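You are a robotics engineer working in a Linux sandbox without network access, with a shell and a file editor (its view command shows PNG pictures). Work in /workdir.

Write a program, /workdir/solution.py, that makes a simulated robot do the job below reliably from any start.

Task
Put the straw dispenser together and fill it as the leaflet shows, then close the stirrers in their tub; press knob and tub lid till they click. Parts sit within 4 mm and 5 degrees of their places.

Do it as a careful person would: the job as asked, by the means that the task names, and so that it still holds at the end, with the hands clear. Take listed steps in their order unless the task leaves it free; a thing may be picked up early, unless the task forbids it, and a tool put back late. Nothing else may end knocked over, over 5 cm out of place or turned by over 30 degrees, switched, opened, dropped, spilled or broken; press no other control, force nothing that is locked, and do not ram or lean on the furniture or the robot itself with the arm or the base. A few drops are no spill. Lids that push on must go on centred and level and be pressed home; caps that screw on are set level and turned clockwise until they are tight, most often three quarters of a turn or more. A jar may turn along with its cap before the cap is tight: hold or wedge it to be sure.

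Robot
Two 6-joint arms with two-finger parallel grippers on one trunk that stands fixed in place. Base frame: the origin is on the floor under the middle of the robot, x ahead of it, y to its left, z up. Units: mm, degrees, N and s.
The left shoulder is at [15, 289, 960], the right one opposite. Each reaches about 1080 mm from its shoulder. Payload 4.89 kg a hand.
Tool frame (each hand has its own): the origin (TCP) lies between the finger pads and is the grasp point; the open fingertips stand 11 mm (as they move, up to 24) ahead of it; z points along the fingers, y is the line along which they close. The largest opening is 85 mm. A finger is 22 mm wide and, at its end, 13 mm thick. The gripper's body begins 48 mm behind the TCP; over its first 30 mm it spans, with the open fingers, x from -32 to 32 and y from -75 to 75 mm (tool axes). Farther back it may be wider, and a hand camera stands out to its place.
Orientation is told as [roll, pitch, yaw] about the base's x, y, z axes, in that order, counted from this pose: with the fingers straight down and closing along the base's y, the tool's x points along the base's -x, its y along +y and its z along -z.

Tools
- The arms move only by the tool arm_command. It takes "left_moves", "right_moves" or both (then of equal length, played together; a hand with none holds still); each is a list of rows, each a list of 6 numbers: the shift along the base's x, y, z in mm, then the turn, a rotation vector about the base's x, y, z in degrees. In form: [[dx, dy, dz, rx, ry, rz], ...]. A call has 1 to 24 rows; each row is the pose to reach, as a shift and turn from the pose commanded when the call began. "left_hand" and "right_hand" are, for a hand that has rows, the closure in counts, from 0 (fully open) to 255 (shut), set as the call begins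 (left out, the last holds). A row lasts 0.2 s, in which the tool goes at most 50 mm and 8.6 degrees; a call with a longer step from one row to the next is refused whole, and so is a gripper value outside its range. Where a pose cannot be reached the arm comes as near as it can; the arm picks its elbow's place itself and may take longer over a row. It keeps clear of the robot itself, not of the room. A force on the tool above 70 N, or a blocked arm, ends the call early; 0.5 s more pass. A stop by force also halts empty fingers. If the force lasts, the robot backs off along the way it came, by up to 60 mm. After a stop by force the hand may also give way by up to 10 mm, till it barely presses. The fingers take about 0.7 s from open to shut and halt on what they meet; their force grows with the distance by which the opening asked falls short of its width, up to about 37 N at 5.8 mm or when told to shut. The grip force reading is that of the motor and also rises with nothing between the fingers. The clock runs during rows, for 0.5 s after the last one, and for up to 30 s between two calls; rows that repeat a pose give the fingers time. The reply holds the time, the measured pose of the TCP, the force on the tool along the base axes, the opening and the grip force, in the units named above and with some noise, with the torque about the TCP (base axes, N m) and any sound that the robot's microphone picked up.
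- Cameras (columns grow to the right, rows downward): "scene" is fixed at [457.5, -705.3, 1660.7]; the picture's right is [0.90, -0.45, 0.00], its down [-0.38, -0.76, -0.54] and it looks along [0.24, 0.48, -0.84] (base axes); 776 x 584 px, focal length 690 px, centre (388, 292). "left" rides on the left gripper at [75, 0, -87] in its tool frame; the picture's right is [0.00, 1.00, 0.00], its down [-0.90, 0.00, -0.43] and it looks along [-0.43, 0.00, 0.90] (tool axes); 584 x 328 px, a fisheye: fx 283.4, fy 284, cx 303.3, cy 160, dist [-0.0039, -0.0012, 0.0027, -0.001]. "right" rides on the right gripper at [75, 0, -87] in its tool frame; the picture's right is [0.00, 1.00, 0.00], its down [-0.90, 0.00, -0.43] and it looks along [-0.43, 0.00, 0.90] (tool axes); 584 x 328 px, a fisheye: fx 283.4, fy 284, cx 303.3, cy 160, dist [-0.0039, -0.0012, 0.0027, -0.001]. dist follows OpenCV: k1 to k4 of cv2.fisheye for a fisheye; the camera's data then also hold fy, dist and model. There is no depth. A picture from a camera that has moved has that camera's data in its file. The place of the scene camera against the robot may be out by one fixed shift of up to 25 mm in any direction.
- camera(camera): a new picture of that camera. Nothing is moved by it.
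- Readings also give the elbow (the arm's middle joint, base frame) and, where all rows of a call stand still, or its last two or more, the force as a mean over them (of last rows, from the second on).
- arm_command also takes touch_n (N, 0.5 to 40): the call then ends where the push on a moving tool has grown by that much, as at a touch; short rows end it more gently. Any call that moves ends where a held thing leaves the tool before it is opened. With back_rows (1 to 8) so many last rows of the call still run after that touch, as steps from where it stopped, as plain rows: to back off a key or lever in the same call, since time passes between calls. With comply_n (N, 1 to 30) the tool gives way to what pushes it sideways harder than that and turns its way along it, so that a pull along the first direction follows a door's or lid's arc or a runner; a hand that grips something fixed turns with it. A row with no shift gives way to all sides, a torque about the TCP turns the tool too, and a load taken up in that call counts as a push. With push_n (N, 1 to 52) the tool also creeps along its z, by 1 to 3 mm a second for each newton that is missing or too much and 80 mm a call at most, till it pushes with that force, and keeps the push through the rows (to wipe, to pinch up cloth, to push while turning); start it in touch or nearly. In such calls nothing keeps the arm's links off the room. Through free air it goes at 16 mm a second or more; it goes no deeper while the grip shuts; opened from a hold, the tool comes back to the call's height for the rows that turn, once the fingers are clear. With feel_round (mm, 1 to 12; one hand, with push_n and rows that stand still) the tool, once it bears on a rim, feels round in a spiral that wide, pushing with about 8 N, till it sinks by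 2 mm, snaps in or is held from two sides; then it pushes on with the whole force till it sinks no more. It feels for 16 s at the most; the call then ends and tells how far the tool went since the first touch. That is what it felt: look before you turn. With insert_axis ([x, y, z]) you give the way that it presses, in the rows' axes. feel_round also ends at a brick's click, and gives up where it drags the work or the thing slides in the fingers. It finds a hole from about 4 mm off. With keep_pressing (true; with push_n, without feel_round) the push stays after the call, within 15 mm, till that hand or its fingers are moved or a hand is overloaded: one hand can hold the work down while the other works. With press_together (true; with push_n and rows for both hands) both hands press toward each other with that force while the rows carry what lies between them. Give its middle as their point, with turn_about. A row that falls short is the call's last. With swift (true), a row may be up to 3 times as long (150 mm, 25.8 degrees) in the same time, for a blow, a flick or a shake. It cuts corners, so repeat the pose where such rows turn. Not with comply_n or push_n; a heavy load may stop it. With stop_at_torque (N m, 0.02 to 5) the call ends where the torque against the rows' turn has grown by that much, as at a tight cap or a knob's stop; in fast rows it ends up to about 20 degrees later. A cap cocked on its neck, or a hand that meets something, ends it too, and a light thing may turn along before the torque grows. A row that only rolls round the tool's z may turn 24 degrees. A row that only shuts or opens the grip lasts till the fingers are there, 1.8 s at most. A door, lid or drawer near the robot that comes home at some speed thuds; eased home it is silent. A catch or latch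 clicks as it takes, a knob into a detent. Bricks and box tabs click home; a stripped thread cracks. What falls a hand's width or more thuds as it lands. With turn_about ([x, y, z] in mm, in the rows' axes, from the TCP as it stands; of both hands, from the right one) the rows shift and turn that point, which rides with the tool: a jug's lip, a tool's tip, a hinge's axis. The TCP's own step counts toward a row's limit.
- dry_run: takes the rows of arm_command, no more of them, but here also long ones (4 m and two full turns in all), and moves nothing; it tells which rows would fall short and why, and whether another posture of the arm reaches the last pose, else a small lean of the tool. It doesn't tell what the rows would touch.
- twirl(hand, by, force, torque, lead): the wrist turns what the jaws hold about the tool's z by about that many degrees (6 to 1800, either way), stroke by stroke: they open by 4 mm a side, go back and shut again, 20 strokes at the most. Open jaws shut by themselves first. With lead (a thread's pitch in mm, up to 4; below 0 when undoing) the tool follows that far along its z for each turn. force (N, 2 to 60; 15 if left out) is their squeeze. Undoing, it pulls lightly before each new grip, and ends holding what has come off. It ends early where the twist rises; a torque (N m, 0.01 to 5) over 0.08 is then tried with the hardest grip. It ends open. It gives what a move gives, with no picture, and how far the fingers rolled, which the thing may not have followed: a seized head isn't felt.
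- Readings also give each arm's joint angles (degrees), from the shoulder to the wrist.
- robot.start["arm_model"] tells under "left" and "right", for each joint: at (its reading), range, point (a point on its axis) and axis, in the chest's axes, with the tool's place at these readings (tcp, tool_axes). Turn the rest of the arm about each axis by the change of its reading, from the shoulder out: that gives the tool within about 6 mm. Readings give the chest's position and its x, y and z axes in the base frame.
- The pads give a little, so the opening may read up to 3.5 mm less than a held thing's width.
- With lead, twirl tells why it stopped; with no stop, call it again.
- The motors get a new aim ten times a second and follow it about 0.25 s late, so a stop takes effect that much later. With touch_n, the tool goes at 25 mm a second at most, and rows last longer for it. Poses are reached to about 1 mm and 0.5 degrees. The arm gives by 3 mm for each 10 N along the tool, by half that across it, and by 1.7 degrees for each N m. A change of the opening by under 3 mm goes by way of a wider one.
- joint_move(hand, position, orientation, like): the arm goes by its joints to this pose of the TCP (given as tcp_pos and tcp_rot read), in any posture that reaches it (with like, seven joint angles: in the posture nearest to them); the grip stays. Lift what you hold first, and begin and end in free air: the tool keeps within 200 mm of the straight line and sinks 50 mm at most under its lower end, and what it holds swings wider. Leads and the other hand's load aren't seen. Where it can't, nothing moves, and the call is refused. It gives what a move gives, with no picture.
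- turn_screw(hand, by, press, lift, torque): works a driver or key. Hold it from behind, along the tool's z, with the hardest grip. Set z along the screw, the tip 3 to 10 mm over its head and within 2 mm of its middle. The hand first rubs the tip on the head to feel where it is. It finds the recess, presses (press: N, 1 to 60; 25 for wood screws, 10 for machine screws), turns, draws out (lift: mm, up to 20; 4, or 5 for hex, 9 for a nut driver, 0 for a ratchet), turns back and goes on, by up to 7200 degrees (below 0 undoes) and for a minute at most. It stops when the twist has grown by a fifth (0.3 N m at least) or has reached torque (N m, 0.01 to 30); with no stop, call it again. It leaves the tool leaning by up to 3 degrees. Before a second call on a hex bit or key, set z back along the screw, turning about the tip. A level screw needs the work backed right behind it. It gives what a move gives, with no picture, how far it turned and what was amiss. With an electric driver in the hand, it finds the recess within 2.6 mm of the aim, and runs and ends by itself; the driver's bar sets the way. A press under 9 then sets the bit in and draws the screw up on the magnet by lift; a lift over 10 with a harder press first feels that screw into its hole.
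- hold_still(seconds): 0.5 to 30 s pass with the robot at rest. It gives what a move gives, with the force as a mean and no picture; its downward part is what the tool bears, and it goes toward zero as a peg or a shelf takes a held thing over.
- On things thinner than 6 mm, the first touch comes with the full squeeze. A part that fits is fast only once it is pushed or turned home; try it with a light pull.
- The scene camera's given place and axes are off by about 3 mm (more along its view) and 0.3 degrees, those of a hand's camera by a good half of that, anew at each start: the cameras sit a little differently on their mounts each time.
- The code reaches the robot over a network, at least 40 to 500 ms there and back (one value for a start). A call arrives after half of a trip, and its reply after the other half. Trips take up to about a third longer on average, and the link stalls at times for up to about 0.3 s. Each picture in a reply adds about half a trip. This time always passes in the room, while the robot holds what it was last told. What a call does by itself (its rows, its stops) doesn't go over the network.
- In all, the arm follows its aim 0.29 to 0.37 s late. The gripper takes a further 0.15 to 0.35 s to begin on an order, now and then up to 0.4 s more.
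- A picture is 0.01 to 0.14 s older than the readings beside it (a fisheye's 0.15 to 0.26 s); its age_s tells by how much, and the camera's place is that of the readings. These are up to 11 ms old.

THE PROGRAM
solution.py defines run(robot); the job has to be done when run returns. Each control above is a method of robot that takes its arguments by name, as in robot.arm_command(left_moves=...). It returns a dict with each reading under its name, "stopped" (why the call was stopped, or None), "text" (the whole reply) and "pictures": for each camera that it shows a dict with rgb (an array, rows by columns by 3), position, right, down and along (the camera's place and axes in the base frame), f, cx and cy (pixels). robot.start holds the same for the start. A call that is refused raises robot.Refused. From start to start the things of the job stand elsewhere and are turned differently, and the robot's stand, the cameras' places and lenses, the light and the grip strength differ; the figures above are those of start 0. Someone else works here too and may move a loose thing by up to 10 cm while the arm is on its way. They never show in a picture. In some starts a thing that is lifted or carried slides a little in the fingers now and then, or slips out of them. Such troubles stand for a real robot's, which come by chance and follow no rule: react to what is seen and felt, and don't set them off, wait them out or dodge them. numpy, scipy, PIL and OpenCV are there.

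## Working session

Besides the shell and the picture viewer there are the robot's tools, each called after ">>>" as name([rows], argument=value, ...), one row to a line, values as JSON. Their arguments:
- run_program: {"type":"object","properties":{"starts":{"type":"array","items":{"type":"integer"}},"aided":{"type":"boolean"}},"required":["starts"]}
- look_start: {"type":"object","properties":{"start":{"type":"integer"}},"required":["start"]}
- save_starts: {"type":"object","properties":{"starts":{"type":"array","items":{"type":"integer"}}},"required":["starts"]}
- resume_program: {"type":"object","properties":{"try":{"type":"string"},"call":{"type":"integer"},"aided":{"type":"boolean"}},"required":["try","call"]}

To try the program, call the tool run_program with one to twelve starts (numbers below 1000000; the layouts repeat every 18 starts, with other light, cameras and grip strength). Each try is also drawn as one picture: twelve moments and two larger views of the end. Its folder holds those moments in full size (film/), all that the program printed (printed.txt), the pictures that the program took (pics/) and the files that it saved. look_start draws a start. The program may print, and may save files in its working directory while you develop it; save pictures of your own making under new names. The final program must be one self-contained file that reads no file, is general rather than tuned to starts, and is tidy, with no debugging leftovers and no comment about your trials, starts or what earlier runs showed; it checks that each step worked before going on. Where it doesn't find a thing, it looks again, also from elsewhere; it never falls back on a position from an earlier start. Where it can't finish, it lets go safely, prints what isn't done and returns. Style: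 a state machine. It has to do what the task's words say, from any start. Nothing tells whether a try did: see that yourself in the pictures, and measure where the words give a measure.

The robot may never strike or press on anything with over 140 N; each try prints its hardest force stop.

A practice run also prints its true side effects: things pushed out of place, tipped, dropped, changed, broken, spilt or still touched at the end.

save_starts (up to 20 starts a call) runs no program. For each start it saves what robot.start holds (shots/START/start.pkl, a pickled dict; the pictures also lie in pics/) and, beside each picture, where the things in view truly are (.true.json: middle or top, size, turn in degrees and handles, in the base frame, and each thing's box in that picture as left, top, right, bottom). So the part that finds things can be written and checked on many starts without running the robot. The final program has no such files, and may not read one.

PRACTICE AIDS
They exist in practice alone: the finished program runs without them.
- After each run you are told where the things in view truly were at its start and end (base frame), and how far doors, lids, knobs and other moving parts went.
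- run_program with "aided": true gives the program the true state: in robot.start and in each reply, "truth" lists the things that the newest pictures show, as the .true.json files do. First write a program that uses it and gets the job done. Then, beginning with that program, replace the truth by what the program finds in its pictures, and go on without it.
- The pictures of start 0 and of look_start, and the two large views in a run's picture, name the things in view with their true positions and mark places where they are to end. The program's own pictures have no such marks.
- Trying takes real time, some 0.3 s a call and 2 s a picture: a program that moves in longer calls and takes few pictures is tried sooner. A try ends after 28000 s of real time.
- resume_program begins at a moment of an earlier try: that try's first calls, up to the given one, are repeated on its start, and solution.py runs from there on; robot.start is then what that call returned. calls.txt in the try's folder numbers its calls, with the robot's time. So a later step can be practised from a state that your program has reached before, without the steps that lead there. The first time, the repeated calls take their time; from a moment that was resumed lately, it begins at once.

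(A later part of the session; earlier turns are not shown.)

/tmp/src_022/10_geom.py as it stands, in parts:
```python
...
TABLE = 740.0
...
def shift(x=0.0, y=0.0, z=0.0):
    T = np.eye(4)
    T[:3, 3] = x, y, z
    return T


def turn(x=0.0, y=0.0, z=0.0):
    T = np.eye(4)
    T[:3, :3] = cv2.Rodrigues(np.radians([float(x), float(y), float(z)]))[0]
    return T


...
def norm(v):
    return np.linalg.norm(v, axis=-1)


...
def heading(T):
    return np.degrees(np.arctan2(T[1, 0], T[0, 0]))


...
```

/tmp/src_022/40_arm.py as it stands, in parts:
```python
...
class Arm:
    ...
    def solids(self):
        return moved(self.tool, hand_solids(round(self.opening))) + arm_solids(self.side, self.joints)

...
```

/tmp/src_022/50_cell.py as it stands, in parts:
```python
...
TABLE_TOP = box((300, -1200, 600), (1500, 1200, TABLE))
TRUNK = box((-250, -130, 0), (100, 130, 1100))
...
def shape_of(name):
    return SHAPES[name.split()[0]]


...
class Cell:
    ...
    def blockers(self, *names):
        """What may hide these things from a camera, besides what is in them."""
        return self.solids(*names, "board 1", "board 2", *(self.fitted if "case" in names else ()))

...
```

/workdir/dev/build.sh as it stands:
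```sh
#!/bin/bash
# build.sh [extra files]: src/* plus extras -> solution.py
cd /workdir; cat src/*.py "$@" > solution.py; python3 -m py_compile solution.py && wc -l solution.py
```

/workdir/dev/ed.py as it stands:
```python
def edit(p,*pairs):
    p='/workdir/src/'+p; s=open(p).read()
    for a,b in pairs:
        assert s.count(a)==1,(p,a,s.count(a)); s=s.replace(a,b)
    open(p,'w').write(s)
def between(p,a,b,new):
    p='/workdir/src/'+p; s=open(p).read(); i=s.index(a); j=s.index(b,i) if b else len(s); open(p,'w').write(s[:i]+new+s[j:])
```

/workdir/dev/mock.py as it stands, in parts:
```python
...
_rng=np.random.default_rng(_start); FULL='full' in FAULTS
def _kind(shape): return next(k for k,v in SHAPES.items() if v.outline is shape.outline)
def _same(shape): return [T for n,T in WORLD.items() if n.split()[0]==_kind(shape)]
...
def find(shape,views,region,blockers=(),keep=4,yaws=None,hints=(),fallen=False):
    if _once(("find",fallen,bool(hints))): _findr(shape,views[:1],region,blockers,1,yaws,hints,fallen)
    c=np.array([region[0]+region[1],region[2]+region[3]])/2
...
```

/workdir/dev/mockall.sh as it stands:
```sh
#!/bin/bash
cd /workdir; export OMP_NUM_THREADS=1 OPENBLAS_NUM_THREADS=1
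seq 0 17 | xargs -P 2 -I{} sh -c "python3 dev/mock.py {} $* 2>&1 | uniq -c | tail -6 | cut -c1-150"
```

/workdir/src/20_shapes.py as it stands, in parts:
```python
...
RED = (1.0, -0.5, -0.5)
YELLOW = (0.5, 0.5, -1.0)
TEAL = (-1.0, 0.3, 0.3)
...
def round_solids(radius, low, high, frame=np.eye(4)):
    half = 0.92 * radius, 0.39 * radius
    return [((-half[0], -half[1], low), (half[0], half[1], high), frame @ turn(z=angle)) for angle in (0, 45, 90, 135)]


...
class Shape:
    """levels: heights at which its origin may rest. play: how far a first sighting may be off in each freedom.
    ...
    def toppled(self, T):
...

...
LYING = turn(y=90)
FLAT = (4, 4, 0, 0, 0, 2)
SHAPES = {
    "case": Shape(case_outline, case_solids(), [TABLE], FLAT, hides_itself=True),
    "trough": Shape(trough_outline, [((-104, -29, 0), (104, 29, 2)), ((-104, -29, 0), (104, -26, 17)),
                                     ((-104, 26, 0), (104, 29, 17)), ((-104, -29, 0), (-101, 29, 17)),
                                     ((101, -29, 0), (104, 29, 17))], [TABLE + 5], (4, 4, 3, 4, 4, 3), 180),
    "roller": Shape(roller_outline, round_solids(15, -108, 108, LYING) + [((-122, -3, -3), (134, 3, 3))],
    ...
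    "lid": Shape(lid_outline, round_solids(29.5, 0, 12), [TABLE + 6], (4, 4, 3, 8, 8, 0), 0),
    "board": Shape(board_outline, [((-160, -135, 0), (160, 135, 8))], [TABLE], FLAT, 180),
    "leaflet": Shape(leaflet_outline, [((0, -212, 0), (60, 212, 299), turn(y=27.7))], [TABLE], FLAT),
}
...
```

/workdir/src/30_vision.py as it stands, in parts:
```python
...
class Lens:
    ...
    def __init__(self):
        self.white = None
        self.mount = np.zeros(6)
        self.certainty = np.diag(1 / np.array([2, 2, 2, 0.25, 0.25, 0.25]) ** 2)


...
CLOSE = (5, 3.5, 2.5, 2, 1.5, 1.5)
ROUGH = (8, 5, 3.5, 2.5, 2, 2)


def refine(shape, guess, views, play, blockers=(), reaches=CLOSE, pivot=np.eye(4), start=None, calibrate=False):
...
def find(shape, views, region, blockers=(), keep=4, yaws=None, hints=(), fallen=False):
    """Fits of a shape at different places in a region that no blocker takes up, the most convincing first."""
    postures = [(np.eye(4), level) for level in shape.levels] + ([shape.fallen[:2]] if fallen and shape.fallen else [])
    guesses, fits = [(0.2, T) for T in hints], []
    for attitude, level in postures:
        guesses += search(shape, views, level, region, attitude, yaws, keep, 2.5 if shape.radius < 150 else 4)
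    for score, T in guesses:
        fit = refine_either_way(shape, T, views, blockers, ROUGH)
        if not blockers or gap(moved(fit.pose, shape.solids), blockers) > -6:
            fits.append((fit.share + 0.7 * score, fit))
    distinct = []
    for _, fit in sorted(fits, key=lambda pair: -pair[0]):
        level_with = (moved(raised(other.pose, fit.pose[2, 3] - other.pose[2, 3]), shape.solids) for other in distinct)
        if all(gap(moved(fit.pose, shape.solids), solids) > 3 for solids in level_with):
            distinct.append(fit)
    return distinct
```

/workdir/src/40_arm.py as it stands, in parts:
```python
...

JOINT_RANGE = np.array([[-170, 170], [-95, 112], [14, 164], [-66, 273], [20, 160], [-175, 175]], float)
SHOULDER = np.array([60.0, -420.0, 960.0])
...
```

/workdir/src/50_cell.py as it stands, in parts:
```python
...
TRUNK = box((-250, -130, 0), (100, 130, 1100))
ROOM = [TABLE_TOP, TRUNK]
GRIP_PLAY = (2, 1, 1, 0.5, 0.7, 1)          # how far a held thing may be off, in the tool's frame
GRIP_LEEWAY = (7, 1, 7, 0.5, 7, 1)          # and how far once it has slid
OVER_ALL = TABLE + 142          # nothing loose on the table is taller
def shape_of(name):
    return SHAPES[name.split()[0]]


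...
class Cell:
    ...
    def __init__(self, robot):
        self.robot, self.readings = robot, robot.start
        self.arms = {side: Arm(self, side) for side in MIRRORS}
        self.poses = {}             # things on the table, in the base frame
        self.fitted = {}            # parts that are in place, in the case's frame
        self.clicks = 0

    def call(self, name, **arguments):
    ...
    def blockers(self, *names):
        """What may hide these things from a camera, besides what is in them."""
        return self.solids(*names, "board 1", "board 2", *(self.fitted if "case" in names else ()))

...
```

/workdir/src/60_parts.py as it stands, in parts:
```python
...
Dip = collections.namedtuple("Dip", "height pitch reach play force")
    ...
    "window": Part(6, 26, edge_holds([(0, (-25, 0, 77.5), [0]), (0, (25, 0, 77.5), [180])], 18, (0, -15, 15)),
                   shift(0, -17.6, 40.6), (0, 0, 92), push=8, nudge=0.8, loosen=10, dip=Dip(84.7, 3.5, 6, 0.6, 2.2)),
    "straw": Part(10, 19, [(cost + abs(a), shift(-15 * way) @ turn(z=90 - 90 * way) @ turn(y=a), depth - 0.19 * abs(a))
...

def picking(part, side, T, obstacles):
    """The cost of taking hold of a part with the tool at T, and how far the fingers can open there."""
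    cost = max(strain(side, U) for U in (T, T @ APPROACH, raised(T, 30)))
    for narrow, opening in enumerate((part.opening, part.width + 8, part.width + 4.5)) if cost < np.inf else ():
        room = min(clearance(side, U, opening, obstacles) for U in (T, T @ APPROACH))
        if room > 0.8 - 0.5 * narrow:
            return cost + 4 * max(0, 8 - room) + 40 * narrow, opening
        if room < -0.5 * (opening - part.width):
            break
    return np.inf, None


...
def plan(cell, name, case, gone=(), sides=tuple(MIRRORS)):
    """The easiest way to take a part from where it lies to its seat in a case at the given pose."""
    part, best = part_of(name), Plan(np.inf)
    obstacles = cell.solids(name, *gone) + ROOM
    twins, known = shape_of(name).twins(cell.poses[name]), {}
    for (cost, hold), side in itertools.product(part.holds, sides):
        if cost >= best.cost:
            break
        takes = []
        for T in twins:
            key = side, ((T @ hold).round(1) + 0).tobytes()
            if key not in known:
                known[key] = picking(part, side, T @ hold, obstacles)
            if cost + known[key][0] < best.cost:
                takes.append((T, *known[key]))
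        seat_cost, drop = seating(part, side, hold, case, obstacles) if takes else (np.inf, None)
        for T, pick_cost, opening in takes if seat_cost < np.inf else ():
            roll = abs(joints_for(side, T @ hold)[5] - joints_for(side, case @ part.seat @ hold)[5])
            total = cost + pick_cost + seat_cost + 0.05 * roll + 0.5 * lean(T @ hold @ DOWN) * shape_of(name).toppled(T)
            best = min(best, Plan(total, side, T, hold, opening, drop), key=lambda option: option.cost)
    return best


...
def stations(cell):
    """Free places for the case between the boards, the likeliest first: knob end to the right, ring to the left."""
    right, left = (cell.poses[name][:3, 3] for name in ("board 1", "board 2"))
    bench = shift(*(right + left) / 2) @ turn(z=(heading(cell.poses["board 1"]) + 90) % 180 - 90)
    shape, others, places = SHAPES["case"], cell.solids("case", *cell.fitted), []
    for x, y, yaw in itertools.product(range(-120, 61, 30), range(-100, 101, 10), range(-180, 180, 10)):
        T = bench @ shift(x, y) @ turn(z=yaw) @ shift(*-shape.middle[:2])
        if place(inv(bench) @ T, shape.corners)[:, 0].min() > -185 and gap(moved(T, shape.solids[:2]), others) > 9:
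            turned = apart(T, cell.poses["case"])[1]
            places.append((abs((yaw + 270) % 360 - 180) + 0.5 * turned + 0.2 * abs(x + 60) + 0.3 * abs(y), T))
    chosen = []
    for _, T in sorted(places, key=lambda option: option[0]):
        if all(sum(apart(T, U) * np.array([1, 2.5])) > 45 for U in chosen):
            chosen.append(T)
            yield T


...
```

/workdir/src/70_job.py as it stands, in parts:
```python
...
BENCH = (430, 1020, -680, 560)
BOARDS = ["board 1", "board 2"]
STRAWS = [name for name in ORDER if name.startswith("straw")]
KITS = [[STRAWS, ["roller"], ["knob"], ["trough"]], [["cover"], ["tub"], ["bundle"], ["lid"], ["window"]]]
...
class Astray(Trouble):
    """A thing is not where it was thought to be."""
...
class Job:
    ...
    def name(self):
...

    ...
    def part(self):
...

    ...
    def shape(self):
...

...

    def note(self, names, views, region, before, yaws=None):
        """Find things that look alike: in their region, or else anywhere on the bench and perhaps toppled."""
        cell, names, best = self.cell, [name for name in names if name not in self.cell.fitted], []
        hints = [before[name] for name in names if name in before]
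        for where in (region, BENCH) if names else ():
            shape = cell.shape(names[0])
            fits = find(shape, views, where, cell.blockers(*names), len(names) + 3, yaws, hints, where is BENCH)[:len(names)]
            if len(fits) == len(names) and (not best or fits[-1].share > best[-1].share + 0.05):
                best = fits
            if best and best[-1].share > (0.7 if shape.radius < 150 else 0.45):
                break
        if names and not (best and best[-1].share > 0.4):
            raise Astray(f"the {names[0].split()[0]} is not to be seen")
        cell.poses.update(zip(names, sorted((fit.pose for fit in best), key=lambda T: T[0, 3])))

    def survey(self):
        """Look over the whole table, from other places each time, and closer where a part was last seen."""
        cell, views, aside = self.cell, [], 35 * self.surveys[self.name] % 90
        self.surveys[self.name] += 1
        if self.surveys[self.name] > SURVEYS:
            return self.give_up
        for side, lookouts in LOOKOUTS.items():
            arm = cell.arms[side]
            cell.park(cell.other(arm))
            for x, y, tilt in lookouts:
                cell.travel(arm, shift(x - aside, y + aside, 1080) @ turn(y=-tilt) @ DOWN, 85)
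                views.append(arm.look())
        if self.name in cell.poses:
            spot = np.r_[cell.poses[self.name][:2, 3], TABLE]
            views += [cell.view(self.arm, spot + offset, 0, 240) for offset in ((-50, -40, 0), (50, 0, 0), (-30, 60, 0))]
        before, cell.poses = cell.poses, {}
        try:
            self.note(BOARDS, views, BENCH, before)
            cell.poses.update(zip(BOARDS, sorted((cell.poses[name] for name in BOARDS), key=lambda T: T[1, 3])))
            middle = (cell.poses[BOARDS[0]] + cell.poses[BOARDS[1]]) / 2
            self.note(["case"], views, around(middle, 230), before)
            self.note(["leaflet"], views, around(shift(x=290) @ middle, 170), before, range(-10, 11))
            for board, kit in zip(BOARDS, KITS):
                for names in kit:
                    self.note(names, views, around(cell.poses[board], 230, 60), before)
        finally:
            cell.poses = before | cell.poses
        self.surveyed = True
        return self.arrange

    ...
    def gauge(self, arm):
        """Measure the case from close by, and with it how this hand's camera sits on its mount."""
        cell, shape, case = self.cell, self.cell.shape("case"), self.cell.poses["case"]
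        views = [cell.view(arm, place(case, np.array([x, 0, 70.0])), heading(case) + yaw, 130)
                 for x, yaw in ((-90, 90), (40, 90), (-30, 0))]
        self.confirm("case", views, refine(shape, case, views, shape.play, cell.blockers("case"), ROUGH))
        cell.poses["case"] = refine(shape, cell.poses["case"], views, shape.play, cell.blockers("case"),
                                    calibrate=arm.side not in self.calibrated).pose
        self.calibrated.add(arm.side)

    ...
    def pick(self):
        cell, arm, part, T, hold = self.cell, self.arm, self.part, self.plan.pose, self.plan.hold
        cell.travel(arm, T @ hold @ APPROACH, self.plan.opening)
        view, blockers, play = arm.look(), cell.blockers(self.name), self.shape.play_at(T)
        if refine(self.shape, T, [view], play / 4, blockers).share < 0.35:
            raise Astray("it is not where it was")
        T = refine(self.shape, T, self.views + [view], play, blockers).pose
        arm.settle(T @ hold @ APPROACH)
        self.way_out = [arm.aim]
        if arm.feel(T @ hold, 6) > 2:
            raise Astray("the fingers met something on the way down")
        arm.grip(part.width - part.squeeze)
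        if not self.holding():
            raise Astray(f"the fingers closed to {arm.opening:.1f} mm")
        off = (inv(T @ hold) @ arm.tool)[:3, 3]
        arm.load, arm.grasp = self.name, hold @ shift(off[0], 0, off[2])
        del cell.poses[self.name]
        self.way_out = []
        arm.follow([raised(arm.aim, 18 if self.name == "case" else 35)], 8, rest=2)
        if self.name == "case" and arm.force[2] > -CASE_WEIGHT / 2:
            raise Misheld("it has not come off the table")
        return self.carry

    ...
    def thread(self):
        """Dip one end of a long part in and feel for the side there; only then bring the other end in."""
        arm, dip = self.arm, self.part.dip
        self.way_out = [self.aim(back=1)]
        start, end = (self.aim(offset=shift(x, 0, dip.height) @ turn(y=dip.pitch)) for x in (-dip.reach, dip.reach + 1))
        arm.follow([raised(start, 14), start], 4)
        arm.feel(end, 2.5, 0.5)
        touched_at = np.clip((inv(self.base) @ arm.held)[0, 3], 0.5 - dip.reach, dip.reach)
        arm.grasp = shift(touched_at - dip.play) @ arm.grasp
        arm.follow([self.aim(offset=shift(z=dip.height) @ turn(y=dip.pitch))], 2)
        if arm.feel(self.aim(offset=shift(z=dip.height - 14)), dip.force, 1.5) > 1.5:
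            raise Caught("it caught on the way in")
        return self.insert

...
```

```bash
cd /workdir; cp -r src /tmp/src_025; cat dev/ed.py; cat > /tmp/e.py <<'EOF'
exec(open('/workdir/dev/ed.py').read())
edit('src/20_shapes.py',
('YELLOW = (0.5, 0.5, -1.0)','YELLOW = (0.0, 1.0, -1.0)'),
('''    "board": Shape(board_outline, [((-160, -135, 0), (160, 135, 8))], [TABLE], FLAT, 180),
''','''    "board 1": Shape(board_outline, [PLANK] + [((-98, y, 0), (76, y + 17, 28)) for y in (-80, 63)], [TABLE], FLAT, 180),
    "board 2": Shape(board_outline, [PLANK] + [((6, y, 0), (24, y + 18, 32)) for y in (-87, 69)]
                     + round_solids(20, 0, 32, shift(-95)), [TABLE], FLAT, 180),
'''),
('FLAT = (4, 4, 0, 0, 0, 2)\n','FLAT = (4, 4, 0, 0, 0, 2)\nPLANK = (-160, -135, 0), (160, 135, 8)\n'))
edit('src/30_vision.py',
('np.array([2, 2, 2, 0.25, 0.25, 0.25])','np.array([2, 2, 3.5, 0.25, 0.25, 0.25])'),
('ROUGH = (8, 5, 3.5, 2.5, 2, 2)\n','ROUGH = (8, 5, 3.5, 2.5, 2, 2)\nPATIENT = (8, 8, 5, 5, 3.5, 3.5, 2.5, 2.5, 2, 2, 1.5, 1.5)\n'))
edit('src/40_arm.py',('[14, 164]','[14, 154]'))
edit('src/50_cell.py',
('return SHAPES[name.split()[0]]','return SHAPES.get(name) or SHAPES[name.split()[0]]'),
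('''        self.clicks = 0
''','''        self.snags = []             # tool poses on the way to which the fingers met something
        self.clicks = 0
'''),
('''        """What may hide these things from a camera, besides what is in them."""
        return self.solids(*names, "board 1", "board 2", *(self.fitted if "case" in names else ()))''',
'''        """What may hide these things from a camera, besides what is in them or cannot be told from them."""
        inside = [part for part in self.fitted if "case" in names or any(shape_of(part) is shape_of(name) for name in names)]
        return self.solids(*names, *BOARDS, *inside)'''),
('ROOM = [TABLE_TOP, TRUNK]\n','ROOM = [TABLE_TOP, TRUNK]\nBOARDS = ["board 1", "board 2"]             # the right one and the left one\n'))
edit('src/60_parts.py',
('Dip(84.7, 3.5, 6, 0.6, 2.2)','Dip(87.2, 3.5, 4, 1.3, 2.2)'),
('''def picking(part, side, T, obstacles):''','''def picking(part, side, T, obstacles, snags):'''),
('''    for narrow, opening in enumerate(''','''    cost += 200 * sum(norm((U - T)[:3, 3]) < 10 and abs(U[:3, 1] @ T[:3, 1]) > 0.8 for U in snags)
    for narrow, opening in enumerate('''),
('picking(part, side, T @ hold, obstacles)','picking(part, side, T @ hold, obstacles, cell.snags)'),
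('for name in ("board 1", "board 2"))','for name in BOARDS)'),
('turn(z=(heading(cell.poses["board 1"]) + 90) % 180 - 90)','turn(z=heading(cell.poses[BOARDS[0]]))'))
edit('src/70_job.py',
('BOARDS = ["board 1", "board 2"]\n',''),
('''            cell.poses.update(zip(BOARDS, sorted((cell.poses[name] for name in BOARDS), key=lambda T: T[1, 3])))
''','''            for name, T in zip(BOARDS, sorted((cell.poses[name] for name in BOARDS), key=lambda T: T[1, 3])):
                cell.poses[name] = T if T[0, 0] > 0 else T @ turn(z=180)
'''),
('''shape.play, cell.blockers("case"),
                                    calibrate''','''shape.play, cell.blockers("case"), PATIENT,
                                    calibrate'''),
('play / 4, blockers).share < 0.35','play / 4, blockers, ROUGH).share < 0.35'),
('''            raise Astray("the fingers met something on the way down")''','''            cell.snags.append(T @ hold)
            raise Astray("the fingers met something on the way down")'''),
('dip.force, 1.5) > 1.5:','dip.force, 1.5) > 3:'))
EOF
python3 /tmp/e.py; grep -n "left the tool" runs/02*/trace.txt | grep -v TROUBLE | sed -E 's/stopped in row ([0-9]+).*/row \1/' | cut -c1-170
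```

```text
def edit(p,*pairs):
    p='/workdir/src/'+p; s=open(p).read()
    for a,b in pairs:
        assert s.count(a)==1,(p,a,s.count(a)); s=s.replace(a,b)
    open(p,'w').write(s)
def between(p,a,b,new):
    p='/workdir/src/'+p; s=open(p).read(); i=s.index(a); j=s.index(b,i) if b else len(s); open(p,'w').write(s[:i]+new+s[j:])
runs/022_start31/trace.txt:152:  98 t254 r6 [155.4 -271.1 59.8|-0.1 0.5 -36.5] F[ 0.1 -0.1  0.7] M[-1  7 -3] o17.4 g0.1 row 6
runs/022_start39/trace.txt:187:  122 t326 r6 [260.7 -100.1 59.2|0.1 0.3 -10.1] F[0.9 0.5 0.3] M[0 3 2] o17.9 g0.0 row 6
runs/025_start46/trace.txt:191:  122 t307 l18 [-249.5 50.5 141.8|0.3 0.2 -0.2] F[ 1.4 -0.5  0.2] M[5 8 0] o0.0 g32.6 heard: thud row 9
runs/025_start52/trace.txt:455:  269 t590 l22 [-268.8 241.2 150.8|-1.2 -1.5 -29.3] F[-1.1  1.1 -1. ] M[ -9 -20  -3] o12.5 g0.1 heard: thud row 11
runs/025_start52/trace.txt:498:  308 t675 l21 [-18.6 41.3 150.2|0.0 0.1 -2.7] F[-0.2 -0.3 -0.3] M[-4  3  3] o12.5 g0.0 row 19
runs/025_start52/trace.txt:597:  406 t921 l13 [-343.8 12.4 105.9|-1.2 9.1 90.2] F[-3.5  3.   3.2] M[-4 -4 -6] o56.1 g2.3 row 2Traceback (most recent call last):
  File "/tmp/e.py", line 2, in <module>
    edit('src/20_shapes.py',
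    ~~~~^^^^^^^^^^^^^^^^^^^^
    ('YELLOW = (0.5, 0.5, -1.0)','YELLOW = (0.0, 1.0, -1.0)'),
    ^^^^^^^^^^^^^^^^^^^^^^^^^^^^^^^^^^^^^^^^^^^^^^^^^^^^^^^^^^
    ...<4 lines>...
    '''),
    ^^^^^
    ('FLAT = (4, 4, 0, 0, 0, 2)\n','FLAT = (4, 4, 0, 0, 0, 2)\nPLANK = (-160, -135, 0), (160, 135, 8)\n'))
    ^^^^^^^^^^^^^^^^^^^^^^^^^^^^^^^^^^^^^^^^^^^^^^^^^^^^^^^^^^^^^^^^^^^^^^^^^^^^^^^^^^^^^^^^^^^^^^^^^^^^^^
  File "<string>", line 2, in edit
FileNotFoundError: [Errno 2] No such file or directory: '/workdir/src/src/20_shapes.py'
```

```bash
cd /workdir; python3 - <<'EOF'
s=open('/tmp/e.py').read().replace("'src/","'")
i=s.index("('''        \"\"\"What may hide"); j=s.index("('ROOM = [TABLE_TOP")
s=s[:i]+"('\"board 1\", \"board 2\", *(self','*BOARDS, *(self'),\n"+s[j:]
s=s.replace("('dip.force, 1.5) > 1.5:'","('part.slack * freedom, cell.blockers(name))','part.slack * freedom, blockers)'),\n('rest, freedom = cell.poses[\"case\"] @ part.rest, self.shape.play > 0','rest, freedom, blockers = cell.poses[\"case\"] @ part.rest, self.shape.play > 0, cell.blockers(name, *STRAWS)'),\n('dip.force, 1.5) > 1.5:'")
exec(s)
EOF
for r in 021 022 025; do for d in runs/${r}_*; do grep -B12 "left the tool" $d/trace.txt | grep -E "^==|left the tool" | grep -v TROUBLE| tail -4 | sed -E "s/stopped in row ([0-9]+).*/row \1/; s#^#$d #" | cut -c1-150; done; done; ls runs/025_start46/film
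```

```text
runs/022_start31 == pick knob n92 t238 cpu80
runs/022_start31   98 t254 r6 [155.4 -271.1 59.8|-0.1 0.5 -36.5] F[ 0.1 -0.1  0.7] M[-1  7 -3] o17.4 g0.1 row 6
runs/022_start39 == pick knob n115 t308 cpu98
runs/022_start39   122 t326 r6 [260.7 -100.1 59.2|0.1 0.3 -10.1] F[0.9 0.5 0.3] M[0 3 2] o17.9 g0.0 row 6
runs/025_start46 == pick window n114 t287 cpu72
runs/025_start46 == carry window n121 t304 cpu72
runs/025_start46   122 t307 l18 [-249.5 50.5 141.8|0.3 0.2 -0.2] F[ 1.4 -0.5  0.2] M[5 8 0] o0.0 g32.6 heard: thud row 9
runs/025_start52 == pick cover n403 t916 cpu238
runs/025_start52 == recover cover n405 t920 cpu238
runs/025_start52 == survey cover n405 t920 cpu238
runs/025_start52   406 t921 l13 [-343.8 12.4 105.9|-1.2 9.1 90.2] F[-3.5  3.   3.2] M[-4 -4 -6] o56.1 g2.3 row 2
00_0s.png
01_26s.png
02_81s.png
03_113s.png
04_147s.png
05_190s.png
06_242s.png
07_300s.png
08_392s.png
09_507s.png
10_673s.png
11_794s.png
```

```bash
cd /workdir; grep -n -E "TROUBLE.*left the" runs/*/trace.txt | cut -c1-120; grep -l "left the tool" runs/*/printed.txt runs/*/calls.txt 2>/dev/null; sed -n 183,193p runs/025_start46/trace.txt | cut -c1-150; sed -n 445,456p runs/025_start52/trace.txt | cut -c1-150;  sed -n 492,499p runs/025_start52/trace.txt | cut -c1-150; grep -h "slid" runs/02[125]*/trace.txt | awk '{gsub(/[\[\]|]/," "); if (($2^2+$3^2+$4^2)>9 || ($5^2+$6^2+$7^2)>16) print}' | cut -c1-60
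```

```text
runs/019_start31/trace.txt:294:!! TROUBLE the left arm was stopped: stopped in row 10 (left hand): the held thing left t
runs/019_start31/trace.txt:567:!! TROUBLE the left arm was stopped: stopped in row 6 (left hand): the held thing left th
runs/022_start31/trace.txt:153:!! TROUBLE the right arm was stopped: stopped in row 6 (right hand): the held thing left 
runs/022_start39/trace.txt:188:!! TROUBLE the right arm was stopped: stopped in row 6 (right hand): the held thing left 
runs/025_start46/trace.txt:192:!! TROUBLE the left arm was stopped: stopped in row 9 (left hand): the held thing left th
runs/025_start52/trace.txt:456:!! TROUBLE the left arm was stopped: stopped in row 11 (left hand): the held thing left t
runs/025_start52/trace.txt:499:!! TROUBLE the left arm was stopped: stopped in row 19 (left hand): the held thing left t
runs/025_start52/trace.txt:598:!! TROUBLE the left arm was stopped: stopped in row 2 (left hand): the held thing left th
runs/019_start31/printed.txt
runs/022_start31/printed.txt
runs/022_start39/printed.txt
runs/025_start46/printed.txt
runs/025_start52/printed.txt
    refine@pick window x1 d[0.5 -0.1 -0.0|0.0 0.0 0.0] share 0.95 merit 71
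    refine@pick window x3 d[0.1 0.2 0.1|0.1 0.2 0.1] share 0.98 merit 265
  117 t295 l3 [-393.0 50.7 136.3|0.5 -0.0 -0.1] F[ 0.5  0.5 -0.5] M[ 0  0 -1] o26.4 g0.1
  118 t297 l3 [-393.9 50.3 135.5|0.5 -0.0 -0.1] F[-0.4 -0.4 -0.2] M[ 3 -4 -2] o26.4 g0.1
  119 t300 l12T [-394.0 50.1 90.5|0.5 -0.0 -0.1] F[0.2 0.5 0.1] M[-2  4 -1] o26.4 g0.0
  120 t302 l3 [-394.0 50.1 90.5|0.4 -0.0 -0.1] F[0.3 0.1 0.7] M[-5 -1  3] o5.5 g37.9
  121 t304 l7 [-368.7 50.5 42.3|0.5 -0.0 -0.1] F[ 0.2  0.1 -0.5] M[-2 -1 -1] o5.5 g38.0
== carry window n121 t304 cpu72
  122 t307 l18 [-249.5 50.5 141.8|0.3 0.2 -0.2] F[ 1.4 -0.5  0.2] M[5 8 0] o0.0 g32.6 heard: thud stopped in row 9 (left hand): the held thing left th
!! TROUBLE the left arm was stopped: stopped in row 9 (left hand): the held thing left the tool; the commanded pose is now the measured one
== recover window n122 t307 cpu72
  262 t577 l7 [-411.8 285.2 105.8|-2.2 0.5 48.2] F[-0.2  0.4  0.1] M[-1  1  0] o50.3 g0.0
  263 pic left  T-lying [ 1.5 -0.8 24.4] yaw 0 tilt 3
    refine@pick cover x1 d[-0.1 -0.4 0.7|0.1 -0.1 -0.1] share 0.92 merit 96
    refine@pick cover x3 d[0.0 -0.5 0.7|-0.1 -0.1 -0.2] share 0.94 merit 299
  264 t579 l3 [-411.7 286.6 106.9|-2.2 0.5 48.2] F[-0.2  0.4 -0.1] M[-4  3 -1] o50.3 g0.0
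  265 t580 l3 [-413.0 287.1 106.8|-2.2 0.5 47.7] F[-0.2 -0.3 -0.5] M[-3 -1 -2] o50.3 g0.1
  266 t583 l12T [-412.2 286.7 61.7|-2.2 0.5 47.7] F[ 0.7 -0.7 -0.2] M[-2 -2 -1] o50.3 g0.1
  267 t585 l3 [-412.0 286.6 61.8|-2.2 0.5 47.7] F[0.4 0.1 0.2] M[ 1  0 -3] o24.2 g33.5
  268 t587 l7 [-410.4 284.1 41.3|-0.5 -2.2 -42.3] F[-0.2 -1.  -1.5] M[-3 -5 -3] o24.2 g33.5
== carry cover n268 t587 cpu114
  269 t590 l22 [-268.8 241.2 150.8|-1.2 -1.5 -29.3] F[-1.1  1.1 -1. ] M[ -9 -20  -3] o12.5 g0.1 heard: thud stopped in row 11 (left hand): the held th
!! TROUBLE the left arm was stopped: stopped in row 11 (left hand): the held thing left the tool; the commanded pose is now the measured one
    refine@pick cover x3 d[0.1 -0.9 1.3|-0.3 -0.1 -0.1] share 0.85 merit 259
  304 t663 l3 [-398.9 287.1 106.8|-2.2 0.4 49.6] F[-0.3  0.3  1. ] M[-1  0 -2] o50.6 g0.1
  305 t667 l12T [-397.8 285.1 61.8|-2.2 0.4 49.6] F[-0.4 -0.1 -0.5] M[0 0 2] o50.6 g0.1
  306 t669 l3 [-397.9 285.2 62.1|-2.2 0.4 49.6] F[-1.3  1.2  0.1] M[ 5 -1  3] o24.0 g34.1
  307 t671 l7 [-396.9 284.7 40.2|-0.4 -2.2 -40.4] F[-0.6  0.7 -1.1] M[-1  3 -1] o24.0 g33.7
== carry cover n307 t671 cpu136
  308 t675 l21 [-18.6 41.3 150.2|0.0 0.1 -2.7] F[-0.2 -0.3 -0.3] M[-4  3  3] o12.5 g0.0 stopped in row 19 (left hand): the held thing left the tool; t
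!! TROUBLE the left arm was stopped: stopped in row 19 (left hand): the held thing left the tool; the commanded pose is now the measured one
    slid  0.8 0.6 -2.9 0.3 0.3 0.6  watched True obs  102.2 
    slid  -0.6 -1.3 12.8 0.2 10.3 1.4  watched True obs  -10
    slid  -2.4 -0.4 0.1 -0.1 10.5 -1.0  watched True obs  87
    slid  -1.8 0.4 4.7 -0.1 10.1 -0.6  watched True obs  88.
    slid  0.0 -0.9 -1.6 -0.1 -5.0 0.0  watched True obs  -30
    slid  5.2 0.7 0.4 -0.2 0.6 -0.2  watched True obs  -135.
    slid  -3.1 -0.6 -0.2 -0.5 -11.7 0.1  watched True obs  -
    slid  1.1 -0.2 -0.7 0.0 4.4 0.0  watched True obs  -135.
    slid  0.7 -0.1 1.2 -0.3 -9.2 -0.0  watched True obs  -13
    slid  0.8 -1.2 4.5 -0.2 -2.1 0.3  watched True obs  -119
    slid  -2.3 -0.1 5.3 -0.6 0.9 -0.3  watched True obs  -52
    slid  3.4 0.3 -4.6 0.6 0.9 0.2  watched True obs  141.9 
    slid  -3.0 0.9 -0.9 -0.0 4.1 0.7  watched True obs  -123
    slid  3.4 -1.1 6.2 -1.5 -1.0 0.4  watched True obs  -118
    slid  0.2 -0.4 3.3 0.6 -1.0 -0.2  watched True obs  -124
    slid  1.0 -0.5 -3.2 0.1 0.7 -0.1  watched True obs  102.
    slid  3.6 0.8 -0.9 -0.1 -1.1 -0.0  watched True obs  -40
    slid  0.2 -0.7 5.6 -1.0 -1.3 0.3  watched True obs  101.
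    slid  0.3 0.2 -3.3 1.3 0.5 -0.5  watched True obs  -98.7
    slid  2.2 0.5 -2.9 1.2 -1.7 -0.1  watched True obs  -131
    slid  5.9 0.4 0.3 0.0 -0.0 0.2  watched True obs  -50.0 
    slid  -1.4 -0.7 1.6 -0.3 5.8 0.3  watched True obs  -118
```

```bash
cd /workdir; cat > /tmp/e.py <<'EOF'
exec(open('/workdir/dev/ed.py').read())
between('70_job.py','    def note(','    def survey(','''    def note(self, names, views, region, before, yaws=None):
        """Find things that look alike: in their region, or else anywhere on the bench and perhaps toppled.
        What is not in turn and shows nowhere clearly is taken to be where it was a moment ago."""
        cell, names, best = self.cell, [name for name in names if name not in self.cell.fitted], []
        hints = [before[name] for name in names if name in before]
        for where in (region, BENCH) if names else ():
            shape = cell.shape(names[0])
            fits = find(shape, views, where, cell.blockers(*names), len(names) + 3, yaws, hints, where is BENCH)[:len(names)]
            if len(fits) == len(names) and (not best or fits[-1].share > best[-1].share + 0.05):
                best = fits
            if best and best[-1].share > (0.7 if shape.radius < 150 else 0.45):
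                break
        can_wait = len(hints) == len(names) and self.name not in names
        if best and best[-1].share > (0.55 if can_wait else 0.4):
            cell.poses.update(zip(names, sorted((fit.pose for fit in best), key=lambda T: T[0, 3])))
        elif can_wait:
            cell.poses.update(zip(names, hints))
        else:
            raise Astray(f"the {names[0].split()[0]} is not to be seen")

''')
edit('30_vision.py',('[(0.2, T) for T in hints]','[(0.45, T) for T in hints]'))
EOF
python3 /tmp/e.py
sed -i "s/^def _kind(shape): return next(k for k,v/def _kind(shape): return next(k.split()[0] for k,v/" dev/mock.py; grep -n "board" dev/x1.py dev/lib.py | head; export OMP_NUM_THREADS=1; (timeout 280 python3 dev/mock.py 9 2>&1 | tail -5 | cut -c1-200) & timeout 280 python3 dev/mock.py 16 slip:cover 2>&1 | tail -5 | cut -c1-200; wait
```

```text
dev/x1.py:6:NAMES={'dispenser case':'case','straw trough':'trough','grooved roller':'roller','roller knob':'knob','dispenser window':'window','dispenser cover':'cover','slim stirrer tub':'tub','stirrer bundle':'bundle','slim tub lid':'lid','straw parts board':'board 1','tub parts board':'board 2','dispenser leaflet':'leaflet'}
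dev/x1.py:18:        elif n and 'board' in n: P[n]=T@turn(z=90)@shift(z=740-c[2])
dev/x1.py:64:    f=refine(sh,P,views,play,cell.solids(name,'board 1','board 2')); show(name,f); cell.poses[name]=f.pose
dev/x1.py:69:    f=refine(sh,P,views,play,cell.solids(name,'board 1','board 2')); show(name,f); P=f.pose
dev/x1.py:77:    f=refine(shape_of(arm.load),arm.tool@inv(arm.grasp),[v],play,cell.solids('board 1','board 2')); print('inhand',fmt(inv(arm.tool@inv(arm.grasp))@f.pose),'share %.2f n %d'%(f.share,f.count),f.spread.round(2))
dev/lib.py:67:    k=name.split()[0]; c=place(T,np.array(CENTRE[k],float)); L=[t for D in Ds for t in D['truth'] or [] if TRUE[k] in t['name'] and 'board' not in t['name']]
The dispenser is put together and filled, and the stirrer tub is closed.
start 9 cpu 26 == finish end n298 t519 cpu26 unwatched 0
cover, carry: the left arm was stopped: the held thing left the tool
The dispenser is put together and filled, and the stirrer tub is closed.
start 16 cpu 39 == finish end n358 t617 cpu39 unwatched 0
```

```bash
cd /workdir; timeout 570 dev/mockall.sh | grep -v "^ *1 The dispenser"; dev/build.sh dev/trace.py
```

```text
      1 start 1 cpu 36 == finish end n319 t563 cpu37 unwatched 0
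      1 start 0 cpu 50 == finish end n317 t558 cpu50 unwatched 0
      1 start 2 cpu 39 == finish end n318 t559 cpu39 unwatched 0
      1 start 3 cpu 38 == finish end n319 t566 cpu39 unwatched 0
      1 start 4 cpu 27 == finish end n303 t541 cpu28 unwatched 0
      1 start 5 cpu 27 == finish end n297 t529 cpu28 unwatched 0
      1 start 6 cpu 25 == finish end n298 t524 cpu26 unwatched 0
      1 start 7 cpu 27 == finish end n299 t531 cpu27 unwatched 0
      1 start 8 cpu 36 == finish end n323 t573 cpu37 unwatched 0
      1 start 9 cpu 24 == finish end n298 t519 cpu25 unwatched 0
      1 start 10 cpu 25 == finish end n298 t523 cpu25 unwatched 0
      1 start 11 cpu 28 == finish end n304 t530 cpu28 unwatched 0
      1 start 12 cpu 25 == finish end n297 t517 cpu25 unwatched 0
      1 start 13 cpu 27 == finish end n298 t515 cpu27 unwatched 0
      1 start 15 cpu 25 == finish end n300 t535 cpu26 unwatched 0
      1 start 14 cpu 36 == finish end n319 t558 cpu37 unwatched 0
      1 start 16 cpu 36 == finish end n319 t558 cpu37 unwatched 0
      1 start 17 cpu 38 == finish end n318 t554 cpu39 unwatched 0
1716 solution.py
```

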